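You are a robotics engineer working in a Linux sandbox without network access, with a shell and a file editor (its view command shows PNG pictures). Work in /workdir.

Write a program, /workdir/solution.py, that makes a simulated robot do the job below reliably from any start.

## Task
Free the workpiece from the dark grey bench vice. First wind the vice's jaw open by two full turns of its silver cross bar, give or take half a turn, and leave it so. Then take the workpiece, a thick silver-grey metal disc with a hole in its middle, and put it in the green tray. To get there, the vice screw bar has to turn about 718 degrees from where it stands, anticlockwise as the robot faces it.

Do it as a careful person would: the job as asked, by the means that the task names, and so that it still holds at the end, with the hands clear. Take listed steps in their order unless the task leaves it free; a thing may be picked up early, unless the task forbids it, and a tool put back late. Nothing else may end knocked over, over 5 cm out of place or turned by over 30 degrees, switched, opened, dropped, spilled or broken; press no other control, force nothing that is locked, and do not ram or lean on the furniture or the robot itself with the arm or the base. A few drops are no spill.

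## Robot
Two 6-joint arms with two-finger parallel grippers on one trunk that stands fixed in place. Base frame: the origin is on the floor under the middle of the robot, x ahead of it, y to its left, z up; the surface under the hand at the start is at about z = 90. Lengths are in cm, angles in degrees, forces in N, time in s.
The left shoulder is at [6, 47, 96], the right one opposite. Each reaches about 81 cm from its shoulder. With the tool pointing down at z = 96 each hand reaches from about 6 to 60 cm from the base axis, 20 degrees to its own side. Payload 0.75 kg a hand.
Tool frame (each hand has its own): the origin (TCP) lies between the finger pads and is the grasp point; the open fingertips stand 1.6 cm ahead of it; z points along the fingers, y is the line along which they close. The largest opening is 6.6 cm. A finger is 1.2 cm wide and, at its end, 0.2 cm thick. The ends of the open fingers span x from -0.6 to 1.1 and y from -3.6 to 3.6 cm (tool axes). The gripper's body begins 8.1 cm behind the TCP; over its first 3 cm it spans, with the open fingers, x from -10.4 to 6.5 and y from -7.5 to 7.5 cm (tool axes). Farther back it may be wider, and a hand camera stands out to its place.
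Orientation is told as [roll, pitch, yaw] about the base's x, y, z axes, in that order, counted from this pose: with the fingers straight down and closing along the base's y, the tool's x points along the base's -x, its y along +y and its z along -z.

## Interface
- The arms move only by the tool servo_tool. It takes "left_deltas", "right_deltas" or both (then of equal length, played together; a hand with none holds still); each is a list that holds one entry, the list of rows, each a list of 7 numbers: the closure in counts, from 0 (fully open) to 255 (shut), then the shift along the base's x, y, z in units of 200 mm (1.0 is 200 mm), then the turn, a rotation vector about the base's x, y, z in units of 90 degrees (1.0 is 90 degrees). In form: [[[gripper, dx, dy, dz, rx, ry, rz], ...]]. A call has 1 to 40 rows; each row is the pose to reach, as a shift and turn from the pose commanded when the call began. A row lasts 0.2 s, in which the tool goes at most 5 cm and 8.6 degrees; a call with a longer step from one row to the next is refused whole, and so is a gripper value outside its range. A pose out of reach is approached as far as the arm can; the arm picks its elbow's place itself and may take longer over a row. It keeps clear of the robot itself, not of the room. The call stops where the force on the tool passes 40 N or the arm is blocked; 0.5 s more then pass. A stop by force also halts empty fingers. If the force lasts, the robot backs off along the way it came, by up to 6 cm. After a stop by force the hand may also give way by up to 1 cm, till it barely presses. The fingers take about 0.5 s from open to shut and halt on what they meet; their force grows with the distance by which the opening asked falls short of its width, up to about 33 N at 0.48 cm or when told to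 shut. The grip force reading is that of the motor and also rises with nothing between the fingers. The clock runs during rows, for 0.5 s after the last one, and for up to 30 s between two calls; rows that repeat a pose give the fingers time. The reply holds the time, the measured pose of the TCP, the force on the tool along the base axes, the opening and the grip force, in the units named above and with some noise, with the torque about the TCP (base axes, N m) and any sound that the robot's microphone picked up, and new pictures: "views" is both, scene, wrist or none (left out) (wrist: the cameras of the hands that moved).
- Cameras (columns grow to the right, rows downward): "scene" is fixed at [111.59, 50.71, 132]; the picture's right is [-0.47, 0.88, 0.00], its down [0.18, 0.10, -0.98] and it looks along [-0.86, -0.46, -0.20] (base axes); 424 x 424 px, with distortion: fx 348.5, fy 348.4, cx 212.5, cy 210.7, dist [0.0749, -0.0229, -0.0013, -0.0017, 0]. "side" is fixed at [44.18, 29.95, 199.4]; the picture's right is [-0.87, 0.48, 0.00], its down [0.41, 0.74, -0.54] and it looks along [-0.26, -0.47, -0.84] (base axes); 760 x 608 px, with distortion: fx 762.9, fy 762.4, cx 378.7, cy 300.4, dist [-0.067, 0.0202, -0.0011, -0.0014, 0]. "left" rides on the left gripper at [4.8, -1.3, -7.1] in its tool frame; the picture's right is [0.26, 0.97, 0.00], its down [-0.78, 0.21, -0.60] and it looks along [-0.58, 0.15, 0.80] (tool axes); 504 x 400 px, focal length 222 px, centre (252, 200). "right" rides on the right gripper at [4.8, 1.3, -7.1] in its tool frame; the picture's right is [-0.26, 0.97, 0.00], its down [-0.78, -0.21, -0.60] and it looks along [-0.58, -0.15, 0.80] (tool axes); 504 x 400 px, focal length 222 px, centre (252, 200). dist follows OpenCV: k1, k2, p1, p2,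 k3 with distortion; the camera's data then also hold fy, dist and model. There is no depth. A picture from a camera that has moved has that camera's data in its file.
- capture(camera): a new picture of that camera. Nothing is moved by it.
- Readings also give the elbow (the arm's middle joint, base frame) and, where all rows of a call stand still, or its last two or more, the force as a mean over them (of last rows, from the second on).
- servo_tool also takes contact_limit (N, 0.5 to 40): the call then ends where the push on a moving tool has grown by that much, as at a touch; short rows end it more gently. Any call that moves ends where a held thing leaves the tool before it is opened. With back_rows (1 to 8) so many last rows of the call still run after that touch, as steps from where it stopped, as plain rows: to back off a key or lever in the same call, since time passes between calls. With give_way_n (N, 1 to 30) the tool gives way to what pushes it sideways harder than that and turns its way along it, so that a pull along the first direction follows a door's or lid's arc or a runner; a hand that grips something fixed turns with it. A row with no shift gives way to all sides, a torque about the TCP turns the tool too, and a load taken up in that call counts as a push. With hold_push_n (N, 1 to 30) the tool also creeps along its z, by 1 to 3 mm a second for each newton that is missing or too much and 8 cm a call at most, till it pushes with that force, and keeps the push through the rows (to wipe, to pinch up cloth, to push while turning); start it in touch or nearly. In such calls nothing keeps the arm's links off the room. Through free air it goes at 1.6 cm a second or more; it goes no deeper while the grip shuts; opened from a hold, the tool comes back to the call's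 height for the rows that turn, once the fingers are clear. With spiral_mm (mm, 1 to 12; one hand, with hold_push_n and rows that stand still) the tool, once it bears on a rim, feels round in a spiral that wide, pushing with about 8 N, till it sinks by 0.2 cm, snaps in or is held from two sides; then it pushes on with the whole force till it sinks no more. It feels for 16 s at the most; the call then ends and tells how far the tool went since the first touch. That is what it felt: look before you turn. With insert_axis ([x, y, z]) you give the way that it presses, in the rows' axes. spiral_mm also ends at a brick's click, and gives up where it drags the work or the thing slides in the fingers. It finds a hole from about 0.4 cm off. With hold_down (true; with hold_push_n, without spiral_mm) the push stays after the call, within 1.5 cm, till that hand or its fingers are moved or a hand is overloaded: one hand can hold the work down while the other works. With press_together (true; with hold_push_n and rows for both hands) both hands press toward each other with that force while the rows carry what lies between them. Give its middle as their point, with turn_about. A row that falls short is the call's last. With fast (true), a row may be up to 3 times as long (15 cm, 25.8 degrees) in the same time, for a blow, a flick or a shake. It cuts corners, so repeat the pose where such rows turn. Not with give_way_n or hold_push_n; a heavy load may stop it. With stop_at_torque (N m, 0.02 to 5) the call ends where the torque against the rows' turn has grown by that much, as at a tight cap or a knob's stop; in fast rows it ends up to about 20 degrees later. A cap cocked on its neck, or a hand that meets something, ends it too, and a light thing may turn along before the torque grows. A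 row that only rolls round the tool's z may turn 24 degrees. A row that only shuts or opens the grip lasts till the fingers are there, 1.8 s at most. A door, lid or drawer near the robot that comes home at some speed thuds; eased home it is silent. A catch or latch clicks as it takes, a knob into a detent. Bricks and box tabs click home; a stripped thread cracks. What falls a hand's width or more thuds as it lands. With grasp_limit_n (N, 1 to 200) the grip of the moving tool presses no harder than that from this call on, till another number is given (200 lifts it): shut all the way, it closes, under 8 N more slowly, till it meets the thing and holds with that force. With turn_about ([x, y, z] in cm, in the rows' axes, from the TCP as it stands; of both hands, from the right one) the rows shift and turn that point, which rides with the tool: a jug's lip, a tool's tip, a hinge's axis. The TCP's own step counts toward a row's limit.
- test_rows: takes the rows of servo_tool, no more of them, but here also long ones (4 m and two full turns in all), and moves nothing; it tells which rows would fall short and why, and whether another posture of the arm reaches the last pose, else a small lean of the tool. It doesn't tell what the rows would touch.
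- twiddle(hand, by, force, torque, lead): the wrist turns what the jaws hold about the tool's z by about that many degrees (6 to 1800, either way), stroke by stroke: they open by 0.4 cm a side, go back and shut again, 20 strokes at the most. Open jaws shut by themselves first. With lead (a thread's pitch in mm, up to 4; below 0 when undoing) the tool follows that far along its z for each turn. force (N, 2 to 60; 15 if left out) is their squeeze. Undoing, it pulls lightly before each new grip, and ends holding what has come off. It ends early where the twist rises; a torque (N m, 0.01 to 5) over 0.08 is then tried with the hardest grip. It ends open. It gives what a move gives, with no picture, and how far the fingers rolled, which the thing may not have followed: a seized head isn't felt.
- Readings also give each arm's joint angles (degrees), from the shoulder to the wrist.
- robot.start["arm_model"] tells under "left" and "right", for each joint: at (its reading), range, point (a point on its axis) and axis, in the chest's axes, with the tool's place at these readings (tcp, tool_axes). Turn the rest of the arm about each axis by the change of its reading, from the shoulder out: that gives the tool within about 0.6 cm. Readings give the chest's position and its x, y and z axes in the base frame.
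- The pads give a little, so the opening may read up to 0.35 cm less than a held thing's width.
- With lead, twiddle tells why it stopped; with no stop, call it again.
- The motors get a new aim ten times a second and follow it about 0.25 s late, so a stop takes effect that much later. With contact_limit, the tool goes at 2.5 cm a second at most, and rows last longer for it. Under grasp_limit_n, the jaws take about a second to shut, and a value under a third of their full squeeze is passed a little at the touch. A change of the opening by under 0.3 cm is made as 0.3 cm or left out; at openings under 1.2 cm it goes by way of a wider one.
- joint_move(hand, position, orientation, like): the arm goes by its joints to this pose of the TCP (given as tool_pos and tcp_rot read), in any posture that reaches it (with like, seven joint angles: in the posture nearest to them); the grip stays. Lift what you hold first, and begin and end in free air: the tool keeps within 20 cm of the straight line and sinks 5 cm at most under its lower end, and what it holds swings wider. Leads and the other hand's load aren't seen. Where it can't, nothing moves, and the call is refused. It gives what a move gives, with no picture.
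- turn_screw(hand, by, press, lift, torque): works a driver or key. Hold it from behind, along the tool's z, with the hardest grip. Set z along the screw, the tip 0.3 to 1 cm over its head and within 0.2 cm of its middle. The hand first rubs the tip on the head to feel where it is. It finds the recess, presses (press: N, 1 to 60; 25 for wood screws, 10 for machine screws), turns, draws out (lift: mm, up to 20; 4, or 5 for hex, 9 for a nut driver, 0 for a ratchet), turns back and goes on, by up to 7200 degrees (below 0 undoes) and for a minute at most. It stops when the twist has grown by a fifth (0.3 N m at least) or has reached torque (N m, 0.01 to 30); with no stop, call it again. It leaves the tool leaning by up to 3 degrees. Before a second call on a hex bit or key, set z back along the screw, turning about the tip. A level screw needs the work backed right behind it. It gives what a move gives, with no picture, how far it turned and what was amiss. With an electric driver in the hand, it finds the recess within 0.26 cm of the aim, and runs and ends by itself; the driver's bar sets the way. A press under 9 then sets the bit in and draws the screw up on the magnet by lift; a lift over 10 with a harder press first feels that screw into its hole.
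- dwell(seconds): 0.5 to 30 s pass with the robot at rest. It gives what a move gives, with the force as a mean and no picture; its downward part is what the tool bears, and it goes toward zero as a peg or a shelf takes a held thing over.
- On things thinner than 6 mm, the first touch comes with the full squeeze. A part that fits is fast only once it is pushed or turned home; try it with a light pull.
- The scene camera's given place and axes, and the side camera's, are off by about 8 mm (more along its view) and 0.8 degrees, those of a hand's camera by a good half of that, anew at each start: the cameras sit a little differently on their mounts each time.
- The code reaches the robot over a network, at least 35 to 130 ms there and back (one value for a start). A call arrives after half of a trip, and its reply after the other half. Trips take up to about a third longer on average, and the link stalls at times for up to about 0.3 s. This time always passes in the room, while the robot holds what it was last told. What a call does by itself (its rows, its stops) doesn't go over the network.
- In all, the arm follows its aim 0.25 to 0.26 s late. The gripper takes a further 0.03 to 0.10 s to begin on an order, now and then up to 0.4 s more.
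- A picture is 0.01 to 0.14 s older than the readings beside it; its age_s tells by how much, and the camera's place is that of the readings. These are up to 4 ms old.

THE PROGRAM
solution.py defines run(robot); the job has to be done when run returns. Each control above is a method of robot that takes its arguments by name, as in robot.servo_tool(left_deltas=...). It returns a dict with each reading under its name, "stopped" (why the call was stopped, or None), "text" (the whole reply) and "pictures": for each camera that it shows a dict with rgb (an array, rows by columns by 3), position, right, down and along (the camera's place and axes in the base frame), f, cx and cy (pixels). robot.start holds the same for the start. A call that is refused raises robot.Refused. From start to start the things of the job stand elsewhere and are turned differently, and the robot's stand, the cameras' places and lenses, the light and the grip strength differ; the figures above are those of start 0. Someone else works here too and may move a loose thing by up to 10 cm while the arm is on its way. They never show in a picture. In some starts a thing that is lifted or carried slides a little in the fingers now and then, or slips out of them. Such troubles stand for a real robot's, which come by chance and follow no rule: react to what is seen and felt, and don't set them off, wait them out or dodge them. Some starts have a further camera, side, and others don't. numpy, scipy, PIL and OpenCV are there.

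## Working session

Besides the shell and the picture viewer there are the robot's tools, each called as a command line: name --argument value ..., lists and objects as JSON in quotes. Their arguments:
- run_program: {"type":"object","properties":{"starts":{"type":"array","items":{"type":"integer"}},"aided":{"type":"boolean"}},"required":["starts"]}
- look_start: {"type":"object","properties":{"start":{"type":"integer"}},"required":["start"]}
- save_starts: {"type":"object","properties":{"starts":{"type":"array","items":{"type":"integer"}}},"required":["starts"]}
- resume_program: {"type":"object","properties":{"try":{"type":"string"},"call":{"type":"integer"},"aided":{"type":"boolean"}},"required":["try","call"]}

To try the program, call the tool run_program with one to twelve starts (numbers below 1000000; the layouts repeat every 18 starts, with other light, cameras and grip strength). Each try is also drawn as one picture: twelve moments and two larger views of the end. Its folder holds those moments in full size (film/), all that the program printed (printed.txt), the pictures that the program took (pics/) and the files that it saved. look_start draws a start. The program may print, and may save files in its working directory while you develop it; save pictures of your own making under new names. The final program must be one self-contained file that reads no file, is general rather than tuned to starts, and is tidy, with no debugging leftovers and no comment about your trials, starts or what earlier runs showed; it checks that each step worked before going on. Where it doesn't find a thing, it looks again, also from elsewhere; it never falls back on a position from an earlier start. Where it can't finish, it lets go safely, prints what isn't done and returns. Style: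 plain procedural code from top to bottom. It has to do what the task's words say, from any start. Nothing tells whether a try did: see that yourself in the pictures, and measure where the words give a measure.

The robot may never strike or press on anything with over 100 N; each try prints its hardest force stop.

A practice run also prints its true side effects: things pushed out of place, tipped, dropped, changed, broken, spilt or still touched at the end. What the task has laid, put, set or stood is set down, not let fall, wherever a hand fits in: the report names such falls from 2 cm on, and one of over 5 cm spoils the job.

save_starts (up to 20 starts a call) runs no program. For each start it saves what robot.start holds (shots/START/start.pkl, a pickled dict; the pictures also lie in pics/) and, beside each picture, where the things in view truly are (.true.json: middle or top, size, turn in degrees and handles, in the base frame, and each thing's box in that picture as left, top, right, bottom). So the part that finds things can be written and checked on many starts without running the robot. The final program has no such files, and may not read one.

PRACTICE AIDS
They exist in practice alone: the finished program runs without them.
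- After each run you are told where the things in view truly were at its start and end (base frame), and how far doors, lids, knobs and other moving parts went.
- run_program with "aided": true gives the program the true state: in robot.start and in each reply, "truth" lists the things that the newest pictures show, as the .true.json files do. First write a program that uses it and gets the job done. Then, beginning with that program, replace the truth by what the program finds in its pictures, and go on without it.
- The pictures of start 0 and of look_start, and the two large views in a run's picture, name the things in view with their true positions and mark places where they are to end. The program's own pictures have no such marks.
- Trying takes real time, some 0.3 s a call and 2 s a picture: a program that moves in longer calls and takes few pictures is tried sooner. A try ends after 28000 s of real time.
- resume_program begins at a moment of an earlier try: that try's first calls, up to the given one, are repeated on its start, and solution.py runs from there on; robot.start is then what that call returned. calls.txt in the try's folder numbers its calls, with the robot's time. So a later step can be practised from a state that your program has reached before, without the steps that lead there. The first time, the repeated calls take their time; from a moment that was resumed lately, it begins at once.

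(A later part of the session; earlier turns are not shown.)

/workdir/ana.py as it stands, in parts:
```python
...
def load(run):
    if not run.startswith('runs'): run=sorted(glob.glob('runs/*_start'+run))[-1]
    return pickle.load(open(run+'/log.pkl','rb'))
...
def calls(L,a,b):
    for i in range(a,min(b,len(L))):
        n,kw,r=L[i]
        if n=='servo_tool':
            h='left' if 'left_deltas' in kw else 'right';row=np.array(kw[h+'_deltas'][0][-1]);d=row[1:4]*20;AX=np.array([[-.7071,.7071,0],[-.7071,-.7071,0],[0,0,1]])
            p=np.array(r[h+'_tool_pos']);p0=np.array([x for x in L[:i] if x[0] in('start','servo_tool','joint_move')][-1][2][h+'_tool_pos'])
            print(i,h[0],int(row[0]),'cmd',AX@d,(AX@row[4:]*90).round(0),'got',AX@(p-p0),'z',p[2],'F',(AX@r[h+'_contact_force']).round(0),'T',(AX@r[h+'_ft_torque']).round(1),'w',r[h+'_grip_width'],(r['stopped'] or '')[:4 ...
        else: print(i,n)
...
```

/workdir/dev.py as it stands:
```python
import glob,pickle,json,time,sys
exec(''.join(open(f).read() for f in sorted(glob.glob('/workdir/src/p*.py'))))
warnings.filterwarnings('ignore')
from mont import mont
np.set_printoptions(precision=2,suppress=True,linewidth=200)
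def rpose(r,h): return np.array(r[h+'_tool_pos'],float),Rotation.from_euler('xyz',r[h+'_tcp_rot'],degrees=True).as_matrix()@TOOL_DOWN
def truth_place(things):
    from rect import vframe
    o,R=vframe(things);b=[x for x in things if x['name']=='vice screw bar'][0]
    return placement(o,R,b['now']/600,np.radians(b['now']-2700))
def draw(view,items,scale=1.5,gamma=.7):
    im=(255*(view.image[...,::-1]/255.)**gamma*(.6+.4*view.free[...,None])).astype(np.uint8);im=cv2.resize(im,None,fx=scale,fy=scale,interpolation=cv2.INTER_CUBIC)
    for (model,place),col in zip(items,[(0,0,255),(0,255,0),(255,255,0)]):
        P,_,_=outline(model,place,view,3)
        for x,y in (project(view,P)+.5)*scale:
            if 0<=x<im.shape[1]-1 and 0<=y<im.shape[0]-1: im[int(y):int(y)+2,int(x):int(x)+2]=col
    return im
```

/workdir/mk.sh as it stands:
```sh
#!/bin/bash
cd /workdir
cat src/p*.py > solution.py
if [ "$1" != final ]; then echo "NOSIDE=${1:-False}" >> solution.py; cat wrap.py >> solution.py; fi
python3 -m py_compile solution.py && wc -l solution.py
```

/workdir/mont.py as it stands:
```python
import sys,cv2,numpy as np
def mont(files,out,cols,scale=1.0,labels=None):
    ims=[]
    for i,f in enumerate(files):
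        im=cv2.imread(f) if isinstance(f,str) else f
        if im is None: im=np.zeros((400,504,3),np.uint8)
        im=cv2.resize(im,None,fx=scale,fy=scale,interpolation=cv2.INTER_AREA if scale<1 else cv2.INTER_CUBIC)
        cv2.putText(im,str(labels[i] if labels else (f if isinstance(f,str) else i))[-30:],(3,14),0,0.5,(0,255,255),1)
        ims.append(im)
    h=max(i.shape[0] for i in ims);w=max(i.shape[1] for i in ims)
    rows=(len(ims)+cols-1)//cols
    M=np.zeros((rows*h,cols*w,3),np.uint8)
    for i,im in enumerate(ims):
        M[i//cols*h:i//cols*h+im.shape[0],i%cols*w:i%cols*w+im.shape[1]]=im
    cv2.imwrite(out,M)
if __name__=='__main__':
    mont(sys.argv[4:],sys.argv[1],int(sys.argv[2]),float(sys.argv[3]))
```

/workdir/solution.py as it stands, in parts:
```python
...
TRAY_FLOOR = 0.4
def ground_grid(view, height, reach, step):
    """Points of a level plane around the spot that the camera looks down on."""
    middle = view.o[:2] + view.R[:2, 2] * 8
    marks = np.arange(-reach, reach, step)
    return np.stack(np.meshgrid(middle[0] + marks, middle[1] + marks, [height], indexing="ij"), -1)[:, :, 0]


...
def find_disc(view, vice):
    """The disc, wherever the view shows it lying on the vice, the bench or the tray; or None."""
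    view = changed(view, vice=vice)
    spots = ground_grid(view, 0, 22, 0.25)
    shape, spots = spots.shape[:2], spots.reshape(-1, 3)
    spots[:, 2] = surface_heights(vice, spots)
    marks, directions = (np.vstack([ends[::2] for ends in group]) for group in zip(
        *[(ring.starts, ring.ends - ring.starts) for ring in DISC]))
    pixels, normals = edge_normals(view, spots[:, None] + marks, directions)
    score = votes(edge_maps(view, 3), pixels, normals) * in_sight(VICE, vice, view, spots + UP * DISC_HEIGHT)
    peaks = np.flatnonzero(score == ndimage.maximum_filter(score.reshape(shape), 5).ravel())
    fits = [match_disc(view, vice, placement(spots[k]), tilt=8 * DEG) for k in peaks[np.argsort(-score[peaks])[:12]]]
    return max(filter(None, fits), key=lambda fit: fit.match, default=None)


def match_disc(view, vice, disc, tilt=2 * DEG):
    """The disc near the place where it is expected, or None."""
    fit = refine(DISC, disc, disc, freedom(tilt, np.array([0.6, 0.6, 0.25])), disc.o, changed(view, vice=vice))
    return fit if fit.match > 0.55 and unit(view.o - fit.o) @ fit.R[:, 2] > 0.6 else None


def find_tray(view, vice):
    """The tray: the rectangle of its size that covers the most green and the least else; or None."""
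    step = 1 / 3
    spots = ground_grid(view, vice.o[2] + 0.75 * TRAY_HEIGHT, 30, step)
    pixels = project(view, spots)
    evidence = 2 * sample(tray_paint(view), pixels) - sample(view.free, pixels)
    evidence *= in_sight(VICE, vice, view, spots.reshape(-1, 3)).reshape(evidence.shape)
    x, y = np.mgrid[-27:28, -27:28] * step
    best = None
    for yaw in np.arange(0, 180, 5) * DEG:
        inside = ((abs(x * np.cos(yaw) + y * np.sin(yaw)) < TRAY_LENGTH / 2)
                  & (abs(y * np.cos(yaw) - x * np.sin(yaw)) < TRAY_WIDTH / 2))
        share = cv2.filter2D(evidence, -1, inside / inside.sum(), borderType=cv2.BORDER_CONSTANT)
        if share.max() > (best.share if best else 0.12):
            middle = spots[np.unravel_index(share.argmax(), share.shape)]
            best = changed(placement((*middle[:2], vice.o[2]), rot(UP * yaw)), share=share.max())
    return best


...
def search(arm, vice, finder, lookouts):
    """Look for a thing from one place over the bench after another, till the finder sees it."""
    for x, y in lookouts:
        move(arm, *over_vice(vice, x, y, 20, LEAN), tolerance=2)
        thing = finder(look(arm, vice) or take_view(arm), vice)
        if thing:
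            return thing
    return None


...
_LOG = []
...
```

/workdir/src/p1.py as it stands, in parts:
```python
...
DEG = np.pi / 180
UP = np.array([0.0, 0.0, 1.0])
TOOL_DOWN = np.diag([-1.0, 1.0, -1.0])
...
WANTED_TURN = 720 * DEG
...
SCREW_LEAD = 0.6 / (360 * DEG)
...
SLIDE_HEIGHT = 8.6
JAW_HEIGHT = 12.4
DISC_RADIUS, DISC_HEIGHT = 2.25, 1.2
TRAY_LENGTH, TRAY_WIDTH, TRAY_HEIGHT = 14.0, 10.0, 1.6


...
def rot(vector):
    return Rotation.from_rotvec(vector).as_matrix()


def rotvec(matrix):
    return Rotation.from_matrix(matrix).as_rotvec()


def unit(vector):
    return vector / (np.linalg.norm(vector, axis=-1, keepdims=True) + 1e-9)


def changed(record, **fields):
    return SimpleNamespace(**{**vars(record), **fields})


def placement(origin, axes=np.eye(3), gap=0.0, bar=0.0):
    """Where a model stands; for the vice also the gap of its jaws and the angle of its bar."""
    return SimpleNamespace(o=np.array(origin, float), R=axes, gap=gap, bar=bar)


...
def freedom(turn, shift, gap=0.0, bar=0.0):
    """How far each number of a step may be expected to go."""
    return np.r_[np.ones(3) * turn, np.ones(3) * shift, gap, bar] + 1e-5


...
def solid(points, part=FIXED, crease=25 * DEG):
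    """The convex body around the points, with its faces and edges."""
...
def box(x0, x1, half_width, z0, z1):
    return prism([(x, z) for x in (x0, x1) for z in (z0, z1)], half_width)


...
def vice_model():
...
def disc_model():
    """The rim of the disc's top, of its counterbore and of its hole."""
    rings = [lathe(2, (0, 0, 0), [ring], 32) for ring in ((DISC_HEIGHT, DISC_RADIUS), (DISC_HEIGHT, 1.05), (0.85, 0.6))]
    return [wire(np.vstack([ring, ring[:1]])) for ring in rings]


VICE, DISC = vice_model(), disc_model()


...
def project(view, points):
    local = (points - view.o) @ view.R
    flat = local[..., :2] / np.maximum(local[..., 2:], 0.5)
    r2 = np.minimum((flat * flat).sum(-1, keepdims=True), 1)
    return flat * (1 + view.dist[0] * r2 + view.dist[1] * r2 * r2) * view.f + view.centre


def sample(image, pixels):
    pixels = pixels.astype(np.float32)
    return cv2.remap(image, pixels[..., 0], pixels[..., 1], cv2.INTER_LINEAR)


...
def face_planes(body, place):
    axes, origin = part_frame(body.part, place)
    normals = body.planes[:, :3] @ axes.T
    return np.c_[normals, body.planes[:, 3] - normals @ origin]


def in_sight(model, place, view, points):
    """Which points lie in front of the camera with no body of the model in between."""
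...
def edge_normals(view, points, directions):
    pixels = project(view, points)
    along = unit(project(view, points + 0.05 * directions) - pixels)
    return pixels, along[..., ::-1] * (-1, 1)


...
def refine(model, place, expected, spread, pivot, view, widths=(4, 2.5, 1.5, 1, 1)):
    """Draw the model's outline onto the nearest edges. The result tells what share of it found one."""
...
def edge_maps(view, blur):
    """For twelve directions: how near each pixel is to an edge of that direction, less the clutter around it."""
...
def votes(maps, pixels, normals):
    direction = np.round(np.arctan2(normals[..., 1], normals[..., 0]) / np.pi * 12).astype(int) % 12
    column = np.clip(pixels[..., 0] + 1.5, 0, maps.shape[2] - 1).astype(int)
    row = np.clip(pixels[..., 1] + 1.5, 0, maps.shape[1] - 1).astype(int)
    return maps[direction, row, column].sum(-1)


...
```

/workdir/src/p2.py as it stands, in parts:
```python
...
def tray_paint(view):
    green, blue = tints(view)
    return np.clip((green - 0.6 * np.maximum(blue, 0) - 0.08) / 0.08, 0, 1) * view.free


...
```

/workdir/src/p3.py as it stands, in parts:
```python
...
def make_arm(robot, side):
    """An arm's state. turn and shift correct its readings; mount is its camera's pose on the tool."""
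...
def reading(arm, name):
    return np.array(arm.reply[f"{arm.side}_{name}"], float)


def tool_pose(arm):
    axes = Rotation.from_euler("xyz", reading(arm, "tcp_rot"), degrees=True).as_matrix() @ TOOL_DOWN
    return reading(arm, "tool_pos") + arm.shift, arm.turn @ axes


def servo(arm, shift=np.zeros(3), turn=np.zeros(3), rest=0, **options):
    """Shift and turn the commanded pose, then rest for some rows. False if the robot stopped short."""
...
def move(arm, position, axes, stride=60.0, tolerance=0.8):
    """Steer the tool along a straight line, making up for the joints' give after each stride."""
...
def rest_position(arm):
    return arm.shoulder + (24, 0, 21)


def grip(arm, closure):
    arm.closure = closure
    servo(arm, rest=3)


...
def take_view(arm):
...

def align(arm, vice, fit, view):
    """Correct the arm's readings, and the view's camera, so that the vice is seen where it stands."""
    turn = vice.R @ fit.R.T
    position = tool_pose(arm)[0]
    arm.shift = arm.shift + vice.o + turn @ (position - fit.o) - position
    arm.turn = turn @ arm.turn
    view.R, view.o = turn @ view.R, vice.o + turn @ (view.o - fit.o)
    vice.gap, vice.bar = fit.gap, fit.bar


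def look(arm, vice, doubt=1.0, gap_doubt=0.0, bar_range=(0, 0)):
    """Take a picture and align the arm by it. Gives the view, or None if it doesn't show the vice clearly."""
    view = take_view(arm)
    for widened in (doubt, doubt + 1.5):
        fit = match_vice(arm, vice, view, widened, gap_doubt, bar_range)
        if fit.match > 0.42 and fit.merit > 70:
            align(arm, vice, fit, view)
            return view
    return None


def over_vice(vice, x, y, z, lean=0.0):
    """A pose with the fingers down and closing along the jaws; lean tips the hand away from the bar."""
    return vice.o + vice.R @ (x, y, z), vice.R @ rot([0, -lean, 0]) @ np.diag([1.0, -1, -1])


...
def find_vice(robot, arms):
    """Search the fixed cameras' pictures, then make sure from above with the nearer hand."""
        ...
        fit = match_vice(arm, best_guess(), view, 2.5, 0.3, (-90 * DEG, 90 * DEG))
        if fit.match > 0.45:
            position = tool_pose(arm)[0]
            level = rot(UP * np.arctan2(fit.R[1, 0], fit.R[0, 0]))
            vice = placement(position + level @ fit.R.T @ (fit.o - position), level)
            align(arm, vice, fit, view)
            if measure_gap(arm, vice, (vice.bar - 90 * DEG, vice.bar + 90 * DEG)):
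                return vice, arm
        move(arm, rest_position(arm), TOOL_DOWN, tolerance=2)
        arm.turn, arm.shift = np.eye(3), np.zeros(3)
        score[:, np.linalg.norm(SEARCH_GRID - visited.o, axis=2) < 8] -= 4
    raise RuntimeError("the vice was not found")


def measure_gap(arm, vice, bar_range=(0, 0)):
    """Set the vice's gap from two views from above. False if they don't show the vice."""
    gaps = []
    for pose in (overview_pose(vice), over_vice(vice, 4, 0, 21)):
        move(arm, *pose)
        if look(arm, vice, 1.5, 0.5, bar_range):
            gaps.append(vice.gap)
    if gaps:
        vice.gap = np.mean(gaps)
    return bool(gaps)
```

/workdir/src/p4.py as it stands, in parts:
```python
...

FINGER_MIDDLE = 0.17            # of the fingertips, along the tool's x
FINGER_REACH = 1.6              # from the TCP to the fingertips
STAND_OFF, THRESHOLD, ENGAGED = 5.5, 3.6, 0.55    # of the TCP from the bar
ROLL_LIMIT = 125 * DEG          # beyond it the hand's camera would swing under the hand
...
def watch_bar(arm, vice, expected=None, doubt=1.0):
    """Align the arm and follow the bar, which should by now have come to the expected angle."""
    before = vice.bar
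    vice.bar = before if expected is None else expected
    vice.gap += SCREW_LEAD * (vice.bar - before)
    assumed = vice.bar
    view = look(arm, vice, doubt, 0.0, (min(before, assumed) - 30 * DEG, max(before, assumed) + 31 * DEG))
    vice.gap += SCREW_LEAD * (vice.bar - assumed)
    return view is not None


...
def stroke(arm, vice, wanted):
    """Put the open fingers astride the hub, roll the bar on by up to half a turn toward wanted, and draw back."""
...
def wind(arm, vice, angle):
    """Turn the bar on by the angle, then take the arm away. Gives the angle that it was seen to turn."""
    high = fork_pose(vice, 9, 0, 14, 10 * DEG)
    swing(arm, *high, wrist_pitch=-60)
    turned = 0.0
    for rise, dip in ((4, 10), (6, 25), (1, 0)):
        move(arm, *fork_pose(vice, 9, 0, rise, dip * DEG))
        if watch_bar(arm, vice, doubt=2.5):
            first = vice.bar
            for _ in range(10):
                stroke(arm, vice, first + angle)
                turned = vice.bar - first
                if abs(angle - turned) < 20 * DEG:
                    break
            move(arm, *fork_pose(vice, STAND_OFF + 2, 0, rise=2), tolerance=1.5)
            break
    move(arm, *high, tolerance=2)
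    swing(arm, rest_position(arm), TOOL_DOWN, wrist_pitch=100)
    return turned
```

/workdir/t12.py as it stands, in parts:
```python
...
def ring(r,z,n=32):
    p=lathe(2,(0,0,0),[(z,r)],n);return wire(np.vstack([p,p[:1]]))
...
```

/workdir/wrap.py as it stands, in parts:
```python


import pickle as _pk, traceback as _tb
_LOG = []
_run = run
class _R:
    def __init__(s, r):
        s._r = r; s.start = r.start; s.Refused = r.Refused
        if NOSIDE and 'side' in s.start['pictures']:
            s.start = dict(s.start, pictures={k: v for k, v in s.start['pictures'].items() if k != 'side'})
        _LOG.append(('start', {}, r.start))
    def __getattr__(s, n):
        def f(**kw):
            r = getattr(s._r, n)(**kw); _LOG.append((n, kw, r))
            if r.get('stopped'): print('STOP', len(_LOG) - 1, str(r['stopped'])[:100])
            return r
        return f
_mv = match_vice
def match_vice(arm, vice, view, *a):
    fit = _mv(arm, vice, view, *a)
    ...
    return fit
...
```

```bash
cd /workdir && ls runs | tail -16 && python3 - <<'E'
from ana import *
for s in ['3','5','6']:
    L=load(s)
    idx=[i for i,(n,kw,r) in enumerate(L) if n=='servo_tool' and list(kw.values())[0][0][0][0]==255]
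    print('start',s)
    calls(L,idx[-1]-12,idx[-1]+6)
E
```

```text
006_start9
007_start4
008_start13
008_start4
009_start0
009_start1
009_start10
009_start11
009_start12
009_start2
009_start3
009_start5
009_start6
009_start7
009_start8
009_start9
start 3
227 capture
228 r 255 cmd [ 0.05  0.01 -2.47] [-0.  0.  0.] got [-0.    0.04 -2.34] z 96.5 F [-1. -2.  5.] T [ 0.3 -0.1 -0. ] w 4.51 
229 r 255 cmd [ 0.11 -0.03 -2.61] [-0. -0.  0.] got [ 0.06 -0.1  -2.72] z 93.78 F [-2. -3.  6.] T [ 0.4 -0.1  0. ] w 4.51 
230 capture
231 r 255 cmd [-0.06  0.13 -0.35] [0. 0. 0.] got [ 0.04  0.12 -0.41] z 93.37 F [-2. -3.  6.] T [ 0.4 -0.   0. ] w 4.51 
232 r 255 cmd [-0.08  0.07 -0.35] [0. 0. 0.] got [ 0.01  0.03 -0.34] z 93.03 F [-1. -3.  6.] T [ 0.4 -0.   0. ] w 4.51 
233 r 255 cmd [-0.08  0.06 -0.35] [0. 0. 0.] got [-0.06  0.01 -0.25] z 92.78 F [-1. -3.  7.] T [ 0.4 -0.1  0. ] w 4.51 
234 r 255 cmd [-0.05  0.06 -0.35] [0. 0. 0.] got [-0.01  0.14 -0.46] z 92.32 F [-0. -4.  7.] T [ 0.4 -0.   0.1] w 4.51 
235 r 255 cmd [-0.04 -0.01 -0.35] [0. 0. 0.] got [-0.06  0.04 -0.24] z 92.08 F [-1. -4. 11.] T [ 0.5 -0.2  0.1] w 4.51 
236 r 255 cmd [-0.01 -0.03 -0.35] [0. 0. 0.] got [-0.02 -0.04 -0.03] z 92.05 F [-2. -7. 19.] T [ 0.5 -0.2  0. ] w 4.51 
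237 r 255 cmd [-0.   -0.01 -0.35] [0. 0. 0.] got [-0.03 -0.08 -0.15] z 91.9 F [-2. -4. 20.] T [ 0.4 -0.3  0. ] w 4.53 
238 r 255 cmd [ 0.01  0.04 -0.35] [0. 0. 0.] got [ 0.01 -0.05 -0.06] z 91.84 F [-3. -6. 25.] T [ 0.7 -0.3  0.1] w 4.51 
239 r 255 cmd [0.   0.   0.72] [0. 0. 0.] got [0.01 0.01 0.02] z 91.86 F [2. 2. 7.] T [-0.3  0.2 -0. ] w 4.51 
240 r 0 cmd [0. 0. 0.] [0. 0. 0.] got [0.01 0.   0.01] z 91.87 F [-0. -2. 10.] T [ 0.1 -0.1 -0. ] w 6.57 
241 r 0 cmd [0.  0.  2.3] [0. 0. 0.] got [0.17 0.55 0.78] z 92.65 F [ 4.  7. -6.] T [-0.3  0.1 -0. ] w 6.6 
242 r 0 cmd [-0.17 -0.55  3.83] [-2.  1. -0.] got [-0.25 -0.66  3.26] z 95.91 F [ 0.  0. -9.] T [-0.3  0.1 -0. ] w 6.6 
243 r 0 cmd [0.08 0.11 2.87] [-1.  0. -0.] got [-0.06 -0.01  2.86] z 98.77 F [ 0.  1. -9.] T [-0.4  0.1 -0.1] w 6.6 
244 r 0 cmd [0.13 0.12 2.32] [ 0. -0.  0.] got [0.08 0.2  2.16] z 100.93 F [ 1.  1. -9.] T [-0.3  0.2  0. ] w 6.6 
start 5
233 r 255 cmd [ 0.07  0.06 -2.53] [ 0. -0.  0.] got [ 0.11  0.29 -2.15] z 97.13 F [ -7. -15.   3.] T [ 0.3 -0.2  0. ] w 4.5 
234 r 255 cmd [ 0.03 -0.16 -2.91] [ 1. -0.  0.] got [ 0.01 -0.07 -1.65] z 95.48 F [-1. -3.  6.] T [ 0.3 -0.1  0.1] w 4.5 
235 r 255 cmd [ 0.02 -0.09 -1.26] [ 1. -1. -0.] got [-0.01 -0.02 -1.46] z 94.02 F [1. 3. 3.] T [0.1 0.1 0.1] w 4.5 
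236 capture
237 r 255 cmd [-0.05 -0.06 -0.35] [0. 0. 0.] got [-0.04 -0.08 -0.25] z 93.77 F [-1. -1.  5.] T [ 0.4 -0.1  0.2] w 4.5 
238 r 255 cmd [-0.03 -0.02 -0.35] [0. 0. 0.] got [-0.04 -0.07 -0.3 ] z 93.47 F [-1. -3.  6.] T [ 0.4 -0.1  0.1] w 4.5 
239 r 255 cmd [-0.01  0.02 -0.35] [0. 0. 0.] got [ 0.   -0.03 -0.27] z 93.2 F [-1. -2.  7.] T [ 0.4 -0.1  0.1] w 4.5 
240 r 255 cmd [-0.01  0.04 -0.35] [0. 0. 0.] got [ 0.01  0.04 -0.4 ] z 92.8 F [-1. -2.  5.] T [ 0.3 -0.1  0.1] w 4.5 
241 r 255 cmd [-0.01  0.02 -0.35] [0. 0. 0.] got [ 0.    0.   -0.22] z 92.58 F [-3. -6. 12.] T [ 0.6 -0.1  0.1] w 4.5 
242 r 255 cmd [-0.01  0.02 -0.35] [0. 0. 0.] got [-0.02 -0.02 -0.03] z 92.55 F [ -6. -10.  18.] T [ 0.5 -0.1  0.2] w 4.5 
243 r 255 cmd [-0.    0.03 -0.35] [0. 0. 0.] got [-0.04 -0.02 -0.14] z 92.41 F [-6. -9. 19.] T [ 0.5 -0.1  0.2] w 4.52 
244 r 255 cmd [ 0.02  0.05 -0.35] [0. 0. 0.] got [ 0.01 -0.04 -0.1 ] z 92.31 F [-5. -8. 21.] T [ 0.7 -0.2  0.2] w 4.5 
245 r 255 cmd [0.   0.   0.71] [0. 0. 0.] got [0.   0.   0.01] z 92.32 F [0. 0. 8.] T [-0.3  0.4  0.1] w 4.5 
246 r 0 cmd [0. 0. 0.] [0. 0. 0.] got [ 0.02  0.02 -0.01] z 92.31 F [-1. -2.  9.] T [-0.1  0.1 -0. ] w 6.57 
247 r 0 cmd [0.   0.   2.29] [0. 0. 0.] got [0.17 0.4  0.87] z 93.18 F [ 3.  8. -6.] T [-0.3  0.1 -0.1] w 6.59 
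248 r 0 cmd [-0.17 -0.4   3.7 ] [-2.  1. -0.] got [-0.27 -0.45  2.75] z 95.93 F [ 0. -0. -8.] T [-0.4  0.1 -0.1] w 6.59 
249 r 0 cmd [0.1  0.06 3.24] [-1.  1.  0.] got [-0.03 -0.08  3.28] z 99.21 F [-1.  1. -8.] T [-0.3  0.2 -0. ] w 6.59 
250 r 0 cmd [0.13 0.14 2.24] [-0.  0.  0.] got [0.02 0.04 2.23] z 101.44 F [-0. -0. -8.] T [-0.2  0.3 -0. ] w 6.59 
start 6
224 capture
225 r 255 cmd [-0.07  0.1  -2.48] [-0.  0. -0.] got [ 0.03  0.14 -1.96] z 97.03 F [-1. -3.  4.] T [ 0.3 -0.2  0. ] w 4.51 
226 r 255 cmd [-0.18  0.06 -2.99] [ 1. -1. -0.] got [-0.12 -0.02 -2.94] z 94.09 F [ 0. -1.  6.] T [ 0.4 -0.2  0.1] w 4.51 
227 capture
228 r 255 cmd [-0.07 -0.13 -0.35] [0. 0. 0.] got [-0.11 -0.08 -0.41] z 93.68 F [-1. -2.  6.] T [ 0.4 -0.1  0. ] w 4.51 
229 r 255 cmd [-0.01 -0.09 -0.35] [0. 0. 0.] got [-0.08 -0.06 -0.33] z 93.35 F [-1. -1.  6.] T [ 0.4 -0.2  0.1] w 4.51 
230 r 255 cmd [ 0.02 -0.06 -0.35] [0. 0. 0.] got [-0.06 -0.06 -0.41] z 92.94 F [ 0. -2.  6.] T [ 0.4 -0.2  0.1] w 4.51 
231 r 255 cmd [ 0.06 -0.03 -0.35] [0. 0. 0.] got [ 0.03 -0.   -0.41] z 92.53 F [-1. -2.  6.] T [ 0.4 -0.2  0.1] w 4.51 
232 r 255 cmd [ 0.04 -0.03 -0.35] [0. 0. 0.] got [-0.    0.03 -0.19] z 92.34 F [-3. -2. 11.] T [ 0.6 -0.3  0.1] w 4.51 
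233 r 255 cmd [ 0.04 -0.04 -0.35] [0. 0. 0.] got [-0.02 -0.12 -0.04] z 92.3 F [-3. -1. 18.] T [ 0.6 -0.4  0.2] w 4.51 
234 r 255 cmd [ 0.05  0.02 -0.35] [0. 0. 0.] got [-0.02 -0.01 -0.1 ] z 92.2 F [-2.  2. 21.] T [ 0.6 -0.3  0.2] w 4.53 
235 r 255 cmd [ 0.07  0.03 -0.35] [0. 0. 0.] got [-0.04 -0.04 -0.12] z 92.08 F [-6. -2. 26.] T [ 0.9 -0.3  0.2] w 4.52 
236 r 255 cmd [0.   0.   0.75] [0. 0. 0.] got [ 0.03 -0.    0.03] z 92.11 F [1. 4. 9.] T [-0.2  0.4  0. ] w 4.51 
237 r 0 cmd [0. 0. 0.] [0. 0. 0.] got [ 0.06 -0.06  0.03] z 92.14 F [-2. -2. 10.] T [0.2 0.2 0. ] w 6.56 
238 r 0 cmd [0.   0.   2.28] [0. 0. 0.] got [0.34 0.4  0.78] z 92.92 F [ 1.  3. -6.] T [-0.4  0.1 -0.1] w 6.6 
239 r 0 cmd [-0.34 -0.4   3.79] [-2.  1.  0.] got [-0.4  -0.57  3.58] z 96.5 F [-1. -0. -8.] T [-0.4  0.2 -0.1] w 6.6 
240 r 0 cmd [0.06 0.18 2.49] [-1.  0. -0.] got [0.05 0.05 2.36] z 98.86 F [-0. -1. -8.] T [-0.4  0.2 -0. ] w 6.6 
241 r 0 cmd [0.01 0.13 2.42] [ 0. -0. -0.] got [-0.01  0.05  2.56] z 101.42 F [-0. -2. -7.] T [-0.3  0.2 -0. ] w 6.6 
```

```bash
cd /workdir && cp -r src src_v1 && python3 - <<'E'
import pickle,numpy as np,json,glob
s=pickle.load(open('shots/0/start.pkl','rb'))
for k,v in s['arm_model']['right'].items(): print(k,v)
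print(open(sorted(glob.glob('shots/0/pics/*side.true.json')+glob.glob('shots/0/*side.true.json'))[0]).read()[:2500])
E
```

```text
at [19.54, -17.68, 0.0, 90.9, -0.02, 107.26, 19.51]
range [[-175.0, 175.0], [-104.0, 70.0], [0.0, 0.0], [2.0, 178.0], [-175.0, 175.0], [-105.0, 126.0], [-175.0, 175.0]]
point [[6.0, -47.0, -4.8], [6.0, -47.0, 0.0], [6.0, -47.0, 0.0], [2.76, -48.15, 30.39], [20.81, -41.74, 36.16], [29.83, -38.54, 39.05], [29.75, -38.57, 28.58]]
axis [[0.0, 0.0, 1.0], [-0.3345, 0.9424, 0.0], [0.0, 0.0, 0.0], [-0.3345, 0.9424, 0.0], [0.9023, 0.3203, 0.2886], [-0.3344, 0.9424, -0.0003], [-0.0079, -0.0031, -1.0]]
slides [False, False, False, False, False, False, False]
tcp [29.68, -38.6, 19.08]
tool_axes [[-1.0, 0.0003, 0.0071], [0.0003, 1.0, -0.0031], [-0.0071, -0.0031, -1.0]]
{"time_s": 0.0, "things": [{"name": "vice screw bar", "centre": [22.6, -18.4, 95.8], "handles": [[22.5, -18.2, 95.8]], "moves": "turns", "axis": [-0.71, 0.71, 0.0], "pivot": [23.8, -19.5, 95.8], "now": 2701.7, "shut_open": [0.0, 4680.0], "box": [327, 331, 368, 430]}, {"name": "seal carrier", "centre": [29.1, -25.5, 99.3], "size": [4.6, 4.6, 1.2], "yaw": -135.0, "tilt": 0, "foot_top_z": [98.7, 99.9], "box": [270, 335, 299, 365]}, {"name": "green weighing tray", "centre": [42.4, -39.6, 90.8], "size": [14.0, 10.0, 1.6], "yaw": -135.0, "tilt": 0, "foot_top_z": [90.0, 91.6], "box": [136, 302, 220, 388]}, {"name": "vice jaw", "centre": [28.2, -23.9, 97.3], "moves": "slides", "axis": [-0.71, 0.71, 0.0], "now": 4.5, "shut_open": [0.0, 8.0], "box": [262, 306, 343, 404]}, {"name": "ink pad", "centre": [51.2, -54.8, 90.8], "size": [11.0, 14.4, 1.6], "yaw": -135.0, "tilt": 0, "foot_top_z": [90.0, 91.6], "box": [49, 264, 153, 336]}, {"name": "job card", "centre": [65.1, -48.1, 90.0], "size": [12.7, 7.6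, 0.0], "yaw": -131.0, "tilt": 0, "foot_top_z": [90.0, 90.0], "box": [-3, 328, 73, 405]}]}
```

View /workdir/start0/pics/000_side.png

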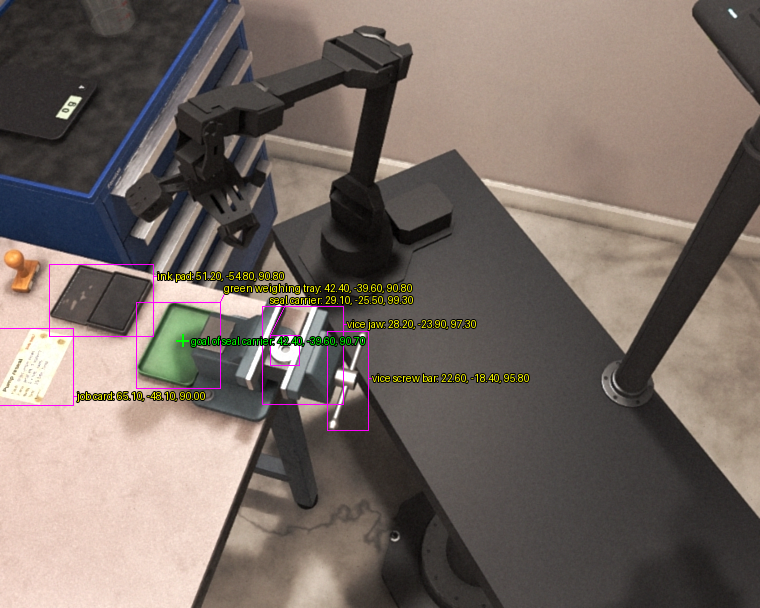

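```bash
cd /workdir && python3 - <<'E'
import re
p=open('src/p1.py').read()
p=p.replace("""TRAY_LENGTH, TRAY_WIDTH, TRAY_HEIGHT = 14.0, 10.0, 1.6
""","""TRAY_LENGTH, TRAY_WIDTH, TRAY_HEIGHT, TRAY_FLOOR = 14.0, 10.0, 1.6, 0.4
FINGER_MIDDLE = 0.17            # of the fingertips, along the tool's x
FINGER_REACH = 1.6              # from the TCP to the fingertips
""")
p=p.replace("""VICE, DISC = vice_model(), disc_model()
""",'''def tray_model():
    """The tray's floor and its four walls."""
    floor = np.array(box(-TRAY_LENGTH / 2, TRAY_LENGTH / 2, TRAY_WIDTH / 2, 0, TRAY_FLOOR))
    block = floor * (1, 1, TRAY_HEIGHT / TRAY_FLOOR)
    sides = [block[block[:, axis] * side > 0] for axis in (0, 1) for side in (-1, 1)]
    return [solid(floor)] + [solid(np.vstack([side, side * (0.92, 0.88, 1)])) for side in sides]


def hand_points():
    """Points on the open fingers, the camera and the gripper's body, in the tool's axes."""
    fingers = [(x, side * y, z) for side in (-1, 1)
               for xs, ys, z in (((-0.3, 0.7), (3.3, 3.6), 1.6), ((-0.8, 1.0), (3.3, 4.1), 0.2),
                                 ((-1.3, 1.3), (3.3, 4.6), -1.2), ((-1.8, 1.8), (3.3, 5.5), -4.5))
               for x in xs for y in ys]
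    camera = [(x, y, -6.5) for x in (3, 6) for y in (-3, 0, 3)]
    body = [(x, y, -8.1) for x in np.linspace(-10.4, 6.5, 9) for y in np.linspace(-7.5, 7.5, 7)]
    return np.array(fingers + camera + body)


VICE, DISC, TRAY, HAND = vice_model(), disc_model(), tray_model(), hand_points()
''')
open('src/p1.py','w').write(p)
p=open('src/p4.py').read()
p=p.replace("""FINGER_MIDDLE = 0.17            # of the fingertips, along the tool's x
FINGER_REACH = 1.6              # from the TCP to the fingertips
""","")
p=p.replace("    return view is not None\n","    return view.shows_vice\n")
p=p.replace("""            for _ in range(10):
                stroke(arm, vice, first + angle)""","""            for _ in range(8):
                stroke(arm, vice, first + angle)""")
p+='''

def open_vice(winder, watcher, vice):
    """Wind the jaw open. The bar looks the same after half a turn, so the jaw's travel checks the count."""
    first_gap, turned = vice.gap, 0.0
    for _ in range(3):
        go_to_rest(watcher)
        turned += wind(winder, vice, WANTED_TURN - turned)
        measure_gap(watcher, vice)
        miscount = (vice.gap - first_gap) / SCREW_LEAD - turned
        if abs(miscount) > 140 * DEG:
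            turned += np.pi * np.round(miscount / np.pi)
        if abs(turned - WANTED_TURN) < 60 * DEG:
            print(f"The bar has turned by {turned / DEG:.0f} degrees, the jaw by {vice.gap - first_gap:.2f} cm.")
            return
    raise RuntimeError(f"the bar has turned by {turned / DEG:.0f} degrees")
'''
open('src/p4.py','w').write(p)
p=open('src/p3.py').read()
p=p.replace('''    """Take a picture and align the arm by it. Gives the view, or None if it doesn't show the vice clearly."""
''','''    """Take a picture and, if it shows the vice clearly, align the arm by it."""
''')
p=p.replace("""            align(arm, vice, fit, view)
            return view
    return None
""","""            align(arm, vice, fit, view)
            return changed(view, shows_vice=True)
    return changed(view, shows_vice=False)
""")
p=p.replace("if look(arm, vice, 1.5, 0.5, bar_range):","if look(arm, vice, 1.5, 0.5, bar_range).shows_vice:")
p=p.replace("""        move(arm, rest_position(arm), TOOL_DOWN, tolerance=2)
""","""        go_to_rest(arm)
""")
p=p.replace('''def grip(arm, closure):''','''def go_to_rest(arm):
    move(arm, rest_position(arm), TOOL_DOWN, tolerance=2)


def grip(arm, closure):''')
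open('src/p3.py','w').write(p)
E
cat > src/p5.py <<'E'


# ---------------------------------------------------------------- looking for the disc and the tray

LEAN = 9 * DEG                  # keeps the hand's camera off the vice when the fingers are in the tray
OVER_JAWS, OVER_TRAY = (5, 0), (-16, 0)
AROUND_VICE = [(-4, 13), (-4, -13), (-22, 12), (-22, -12), (-30, 0)]


def ground_grid(view, height, reach, step):
    """Points of a level plane around the spot that the camera looks down on."""
    middle = view.o[:2] + view.R[:2, 2] * 8
    marks = np.arange(-reach, reach, step)
    return np.stack(np.meshgrid(middle[0] + marks, middle[1] + marks, [height], indexing="ij"), -1)[:, :, 0]


def surface_heights(model, place, points):
    """The height of the model's top, or else of the bench, over each point."""
    heights = np.full(len(points), place.o[2])
    for body in model:
        planes = face_planes(body, place)
        limits = -(points[:, :2] @ planes[:, :2].T + planes[:, 3]) / (planes[:, 2] + 1e-6)
        upward = planes[:, 2] + 1e-6 > 0
        top = limits[:, upward].min(1)
        heights = np.where(top > limits[:, ~upward].max(1), np.maximum(heights, top), heights)
    return heights


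def find_disc(view, vice):
    """The disc, wherever the view shows it lying on the vice, the bench or the tray; or None."""
    view = changed(view, vice=vice)
    spots = ground_grid(view, 0, 22, 0.25)
    shape, spots = spots.shape[:2], spots.reshape(-1, 3)
    spots[:, 2] = surface_heights(VICE, vice, spots)
    marks, directions = (np.vstack([ends[::2] for ends in group]) for group in zip(
        *[(ring.starts, ring.ends - ring.starts) for ring in DISC]))
    pixels, normals = edge_normals(view, spots[:, None] + marks, directions)
    score = votes(edge_maps(view, 3), pixels, normals) * in_sight(VICE, vice, view, spots + UP * DISC_HEIGHT)
    peaks = np.flatnonzero(score == ndimage.maximum_filter(score.reshape(shape), 5).ravel())
    fits = [match_disc(view, vice, placement(spots[k]), tilt=8 * DEG) for k in peaks[np.argsort(-score[peaks])[:12]]]
    return max(filter(None, fits), key=lambda fit: fit.match, default=None)


def match_disc(view, vice, disc, tilt=2 * DEG):
    """The disc near the place where it is expected, or None."""
    fit = refine(DISC, disc, disc, freedom(tilt, np.array([0.6, 0.6, 0.25])), disc.o, changed(view, vice=vice))
    return fit if fit.match > 0.55 and unit(view.o - fit.o) @ fit.R[:, 2] > 0.6 else None


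def find_tray(view, vice):
    """The tray: the rectangle of its size that covers the most green and the least else; or None."""
    step = 1 / 3
    spots = ground_grid(view, vice.o[2] + 0.75 * TRAY_HEIGHT, 30, step)
    pixels = project(view, spots)
    evidence = 2 * sample(tray_paint(view), pixels) - sample(view.free, pixels)
    evidence *= in_sight(VICE, vice, view, spots.reshape(-1, 3)).reshape(evidence.shape)
    x, y = np.mgrid[-27:28, -27:28] * step
    best = None
    for yaw in np.arange(0, 180, 5) * DEG:
        inside = ((abs(x * np.cos(yaw) + y * np.sin(yaw)) < TRAY_LENGTH / 2)
                  & (abs(y * np.cos(yaw) - x * np.sin(yaw)) < TRAY_WIDTH / 2))
        share = cv2.filter2D(evidence, -1, inside / inside.sum(), borderType=cv2.BORDER_CONSTANT)
        if share.max() > (best.share if best else 0.12):
            middle = spots[np.unravel_index(share.argmax(), share.shape)]
            best = changed(placement((*middle[:2], vice.o[2]), rot(UP * yaw)), share=share.max())
    return best


def in_tray(disc, tray):
    x, y, z = tray.R.T @ (disc.o - tray.o)
    return (abs(x) < TRAY_LENGTH / 2 - DISC_RADIUS and abs(y) < TRAY_WIDTH / 2 - DISC_RADIUS and z < TRAY_HEIGHT
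            and disc.R[2, 2] > np.cos(20 * DEG))


def search(arm, vice, finder, lookouts, name):
    """Look for a thing from one place over the bench after another, till the finder sees it."""
    for x, y in lookouts:
        move(arm, *over_vice(vice, x, y, 20, LEAN), tolerance=2)
        thing = finder(look(arm, vice), vice)
        if thing:
            return thing
    raise RuntimeError(f"the {name} was not found")
E
cat > src/p6.py <<'E'


# ---------------------------------------------------------------- moving the disc

CARRY_HEIGHT = JAW_HEIGHT + 1.8     # of the fingertips over the bench
GRASP_HEIGHT = 0.35                 # of the fingertips over the disc's underside
GRASP_YAWS = np.arange(-180, 180, 15) * DEG
GRASP_LEANS = np.array([-35, -22, -9, 9, 22, 35]) * DEG


def tips_pose(tips, axes):
    """The tool's pose with the middle of its fingertips at this point."""
    return tips - axes @ (FINGER_MIDDLE, 0, FINGER_REACH), axes


def fingertips(arm):
    position, axes = tool_pose(arm)
    return position + axes @ (FINGER_MIDDLE, 0, FINGER_REACH)


def holds_disc(arm):
    return abs(reading(arm, "grip_width") - (2 * DISC_RADIUS - 0.15)) < 0.5


def roomiest(vice, tray, tips, choices):
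    """The tool's axes, of these, with which the open hand keeps best clear of the vice, the tray and the bench."""
    usual = over_vice(vice, 0, 0, 0, LEAN)[1]
    margin = 0.5 * np.array([(1, 0, 0), (-1, 0, 0), (0, 1, 0), (0, -1, 0)])

    def cost(axes):
        points = (tips_pose(tips, axes)[0] + HAND @ axes.T + margin[:, None]).reshape(-1, 3)
        surface = np.maximum(surface_heights(VICE, vice, points), surface_heights(TRAY, tray, points))
        awkward = np.linalg.norm(rotvec(axes @ usual.T)) / (100 * DEG)
        return np.maximum(surface - points[:, 2], 0).max() + 0.3 * awkward + 10 * max(awkward - 1.1, 0)

    return min(choices, key=cost)


def rise(arm, vice, axes):
    """Lift the fingertips to where they clear the jaws."""
    tips = fingertips(arm)
    move(arm, *tips_pose(np.r_[tips[:2], max(tips[2], vice.o[2] + CARRY_HEIGHT)], axes), stride=1.5)


def pick_up(arm, vice, tray, disc):
    """Try to take the disc by its rim and lift it. Gives the tool's axes at which it is level in the fingers."""
    slope = disc.R if disc.R[2, 2] < np.cos(10 * DEG) else np.eye(3)
    normal = slope[:, 2]
    axes = roomiest(vice, tray, disc.o + normal * GRASP_HEIGHT,
                    [slope @ rot(UP * yaw) @ over_vice(vice, 0, 0, 0, lean)[1] for yaw in GRASP_YAWS for lean in GRASP_LEANS])
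    for height, stride, tolerance in ((5.5, 60, 0.5), (2.0, 1.2, 0.25), (GRASP_HEIGHT, 0.8, 0.12)):
        for _ in range(3):
            target = disc.o + normal * height
            if np.linalg.norm((target - fingertips(arm))[:2]) > 3:
                rise(arm, vice, tool_pose(arm)[1])
                move(arm, *tips_pose(np.r_[target[:2], fingertips(arm)[2]], axes))
            move(arm, *tips_pose(target, axes), stride, tolerance)
            view = look(arm, vice)
            disc = match_disc(view, vice, disc) or (disc if height == GRASP_HEIGHT else find_disc(view, vice))
            if not disc:
                return None
            miss = slope.T @ (fingertips(arm) - disc.o - normal * height)
            if np.linalg.norm(miss[:2]) < 0.2 + 2 * tolerance and abs(miss[2]) < 0.05 + tolerance:
                break
    grip(arm, 255)
    if not holds_disc(arm):
        return None
    rise(arm, vice, axes)
    return slope.T @ axes


def lower_till_touch(arm, spot):
    """Feel down to the spot: the disc has touched when the tool stays behind its steps and the force rises."""
    behind, free_force = 0.0, np.inf
    for _ in range(14):
        before = fingertips(arm)
        if not servo(arm, np.r_[0.5 * (spot - before)[:2], -0.35]) or not holds_disc(arm):
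            return
        behind = max(0.0, behind + 0.3 - (before - fingertips(arm))[2])
        force = reading(arm, "contact_force")[2]
        if behind == 0:
            free_force = force
        pressed = behind > 0.6 or (behind > 0.2 and force > free_force + 8)
        if pressed and fingertips(arm)[2] < spot[2] + 1.2:
            servo(arm, UP * (behind + 0.2))
            return


def resting_spot(vice, tray):
    """The middle of the tray's floor, a little to the side away from the vice."""
    return tray.o + UP * TRAY_FLOOR + 0.7 * unit(tray.o - (vice.o - 6 * vice.R[:, 0]))


def carry_to_tray(arm, vice, tray, level_axes):
    """Carry the disc over the tray and lower it till it lies there. False if it slips or the tray has gone."""
    axes = roomiest(vice, tray, resting_spot(vice, tray) + UP * GRASP_HEIGHT,
                    [rot(UP * yaw) @ level_axes for yaw in GRASP_YAWS])
    for height, stride in ((CARRY_HEIGHT - TRAY_FLOOR, 6), (7.0, 3), (2.0, 3)):
        move(arm, *tips_pose(resting_spot(vice, tray) + UP * height, axes), stride, tolerance=0.5)
        if not holds_disc(arm):
            return False
        seen = find_tray(look(arm, vice) if height > JAW_HEIGHT else take_view(arm), vice)
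        if not seen or np.linalg.norm(seen.o - tray.o) > 2:
            return False
        tray = seen
    lower_till_touch(arm, resting_spot(vice, tray))
    return True


def move_disc(arm, vice):
    """Bring the disc into the tray, taking it up again wherever it slips to, till a picture shows it lying there."""
    lookouts = [OVER_JAWS, OVER_TRAY]
    level_axes = None
    try:
        for _ in range(8):
            tray = search(arm, vice, find_tray, [OVER_TRAY] + AROUND_VICE, "tray")
            if not holds_disc(arm):
                disc = search(arm, vice, find_disc, lookouts + AROUND_VICE, "disc")
                if in_tray(disc, tray):
                    return
                level_axes = pick_up(arm, vice, tray, disc)
                lookouts = [OVER_TRAY, OVER_JAWS]
            if not holds_disc(arm) or carry_to_tray(arm, vice, tray, level_axes) or not holds_disc(arm):
                grip(arm, 0)
            rise(arm, vice, tool_pose(arm)[1])
        raise RuntimeError("the disc did not come to lie in the tray")
    finally:
        if holds_disc(arm):
            anvil = vice.o + vice.R @ ANVIL_TOP
            move(arm, *tips_pose(anvil + UP * (CARRY_HEIGHT - anvil[2] + vice.o[2]), level_axes))
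            move(arm, *tips_pose(anvil + UP * 2, level_axes))
            lower_till_touch(arm, anvil)
E
cat > src/p9.py <<'E'


# ---------------------------------------------------------------- the job

def withdraw(arm):
    """Open the fingers and draw the hand back and up, clear of the work."""
    if np.linalg.norm(tool_pose(arm)[0] - rest_position(arm)) > 8:
        grip(arm, 0)
        servo(arm, -6 * tool_pose(arm)[1][:, 2])
        servo(arm, 8 * UP)


def run(robot):
    arms = [make_arm(robot, side) for side in ("left", "right")]
    undone = ["winding the vice open by two turns", "putting the disc in the tray"]
    try:
        vice, picker = find_vice(robot, arms)
        winder = max(arms, key=lambda arm: unit(arm.shoulder - vice.o) @ vice.R[:, 0])
        open_vice(winder, picker, vice)
        undone.pop(0)
        move_disc(picker, vice)
        undone.pop(0)
        go_to_rest(picker)
        print("The disc lies in the tray.")
    except (RuntimeError, robot.Refused) as trouble:
        print(f"Stopped: {trouble}. Not done: {' and '.join(undone)}.")
        for arm in arms:
            withdraw(arm)
E
sed -i 's/^JAW_HEIGHT = 12.4$/JAW_HEIGHT = 12.4\nANVIL_TOP = np.array([-8.76, 0, 9.4])/' src/p1.py
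cat > t14.py <<'E'
from dev import *
vice=placement([0,0,0],np.eye(3),5.7,0)
for tp in [(-17,1),(-17.5,8),(-22,-5)]:
  tray=placement([*tp,0],rot(UP*np.pi/2))
  for name,p in [('slide',(3.4,.5,8.6)),('slide2',(2.4,-1.2,8.6)),('tray',resting_spot(vice,tray)),('anvil',ANVIL_TOP),('jaw',(-1.3,0,12.4)),('bench',(-5,11,0)),('bench2',(-14.5,-9,0)),('base',(-6,6.2,1.15)),('trayedge',(tp[0]+2.3,tp[1]+4,.4))]:
    ch=[(y,l,rot(UP*y)@over_vice(vice,0,0,0,l)[1]) for y in GRASP_YAWS for l in GRASP_LEANS]
    t=time.time();tips=np.array(p,float)+UP*GRASP_HEIGHT
    a=roomiest(vice,tray,tips,[c[2] for c in ch]);y,l=[(c[0],c[1]) for c in ch if c[2] is a][0]
    P=tips_pose(tips,a)[0]+HAND@a.T
    print(tp,name,round(y/DEG),round(l/DEG),'pen',np.round((np.maximum(surface_heights(VICE,vice,P),surface_heights(TRAY,tray,P))-P[:,2]).max(),2),round(time.time()-t,2))
E
python3 t14.py
```

```text
(-17, 1) slide 0 9 pen -5.68 0.12
(-17, 1) slide2 0 9 pen -0.28 0.11
(-17, 1) tray 0 9 pen -0.28 0.12
(-17, 1) anvil 0 9 pen -0.76 0.12
(-17, 1) jaw 0 9 pen -0.5 0.12
(-17, 1) bench -75 22 pen -0.17 0.12
(-17, 1) bench2 60 9 pen -0.28 0.12
(-17, 1) base -60 35 pen -0.08 0.12
(-17, 1) trayedge -90 22 pen 0.58 0.12
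(-17.5, 8) slide 0 9 pen -5.68 0.12
(-17.5, 8) slide2 0 9 pen -0.28 0.13
(-17.5, 8) tray 0 9 pen -0.28 0.13
(-17.5, 8) anvil 0 9 pen -0.76 0.12
(-17.5, 8) jaw 0 9 pen -0.5 0.13
(-17.5, 8) bench -75 22 pen -0.17 0.12
(-17.5, 8) bench2 0 9 pen -0.28 0.12
(-17.5, 8) base -60 35 pen -0.08 0.13
(-17.5, 8) trayedge -90 9 pen -0.28 0.12
(-22, -5) slide 0 9 pen -5.68 0.12
(-22, -5) slide2 0 9 pen -0.28 0.12
(-22, -5) tray 0 9 pen -0.28 0.12
(-22, -5) anvil 0 9 pen -0.76 0.12
(-22, -5) jaw 0 9 pen -0.5 0.13
(-22, -5) bench -75 22 pen -0.17 0.13
(-22, -5) bench2 0 9 pen -0.28 0.12
(-22, -5) base -60 35 pen -0.08 0.12
(-22, -5) trayedge -90 9 pen -0.28 0.12
```

```bash
cd /workdir && python3 - <<'E'
p=open('src/p6.py').read()
p=p.replace('''def rise(arm, vice, axes):
    """Lift the fingertips to where they clear the jaws."""
    tips = fingertips(arm)
''','''def rise(arm, vice, axes, aside=0.0):
    """Lift the fingertips to where they clear the jaws, going aside along the screw on the way."""
    tips = fingertips(arm) + aside * vice.R[:, 0]
''')
p=p.replace('''    rise(arm, vice, axes)
    return slope.T @ axes''','''    off_middle = (disc.o - vice.o) @ vice.R[:, 0] - vice.gap / 2
    rise(arm, vice, axes, -off_middle if abs(off_middle) < vice.gap / 2 else 0.0)
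    return slope.T @ axes''')
open('src/p6.py','w').write(p)
E
cat > wrap2.py <<'E'

_rng = None; _drops = [3]
_carry, _in, _pick, _fd = carry_to_tray, in_tray, pick_up, find_disc
def _truth(vice):
    for n, kw, r in _LOG[::-1]:
        for t in r.get('truth', []):
            if t['name'] == 'seal carrier':
                return (vice.R.T @ (np.array(t['centre']) - vice.o)).round(1), t['tilt']
def carry_to_tray(arm, vice, tray, axes):
    global _rng
    if _rng is None: _rng = np.random.default_rng(int(arm.robot.start['pictures']['scene']['rgb'].sum()))
    if _drops[0] == 0: return _carry(arm, vice, tray, axes)
    _drops[0] -= 1
    x = _rng.uniform(-15, 2)
    ax = roomiest(vice, tray, resting_spot(vice, tray) + UP * GRASP_HEIGHT, [rot(UP * yaw) @ axes for yaw in GRASP_YAWS])
    move(arm, *tips_pose(vice.o + vice.R @ (x + 3, 0.6, CARRY_HEIGHT), ax), tolerance=0.4)
    rows = [[c] + (-vice.R[:, 0] * d / 20).tolist() + [0, 0, 0] for c, d in ((255, 2), (0, 4), (0, 6), (0, 6), (0, 6))]
    arm.reply = arm.robot.servo_tool(**{arm.side + '_deltas': [rows]}); arm.closure = 0
    print('DROP at', round(x, 1), end=' ')
    return False
def in_tray(disc, tray): return _drops[0] == 0 and _in(disc, tray)
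def find_disc(view, vice):
    d = _fd(view, vice)
    _LOG.append(('disc', dict(view={k: v for k, v in vars(view).items() if k not in ('image', 'slopes', 'free')}, vice=vars(vice).copy(), found=d and vars(d)), {}))
    if d: print('found', (vice.R.T @ (d.o + 0.6 * d.R[:, 2] - vice.o)).round(1), round(np.arccos(d.R[2, 2]) / DEG), round(d.match, 2), 'true', *(_truth(vice) or [None]))
    else: print('-', end='')
    return d
def pick_up(arm, vice, tray, disc):
    r = _pick(arm, vice, tray, disc)
    if not holds_disc(arm): print('pick failed', len(_LOG))
    return r
E
./mk.sh True && cat wrap2.py >> solution.py
```

```text
964 solution.py
```

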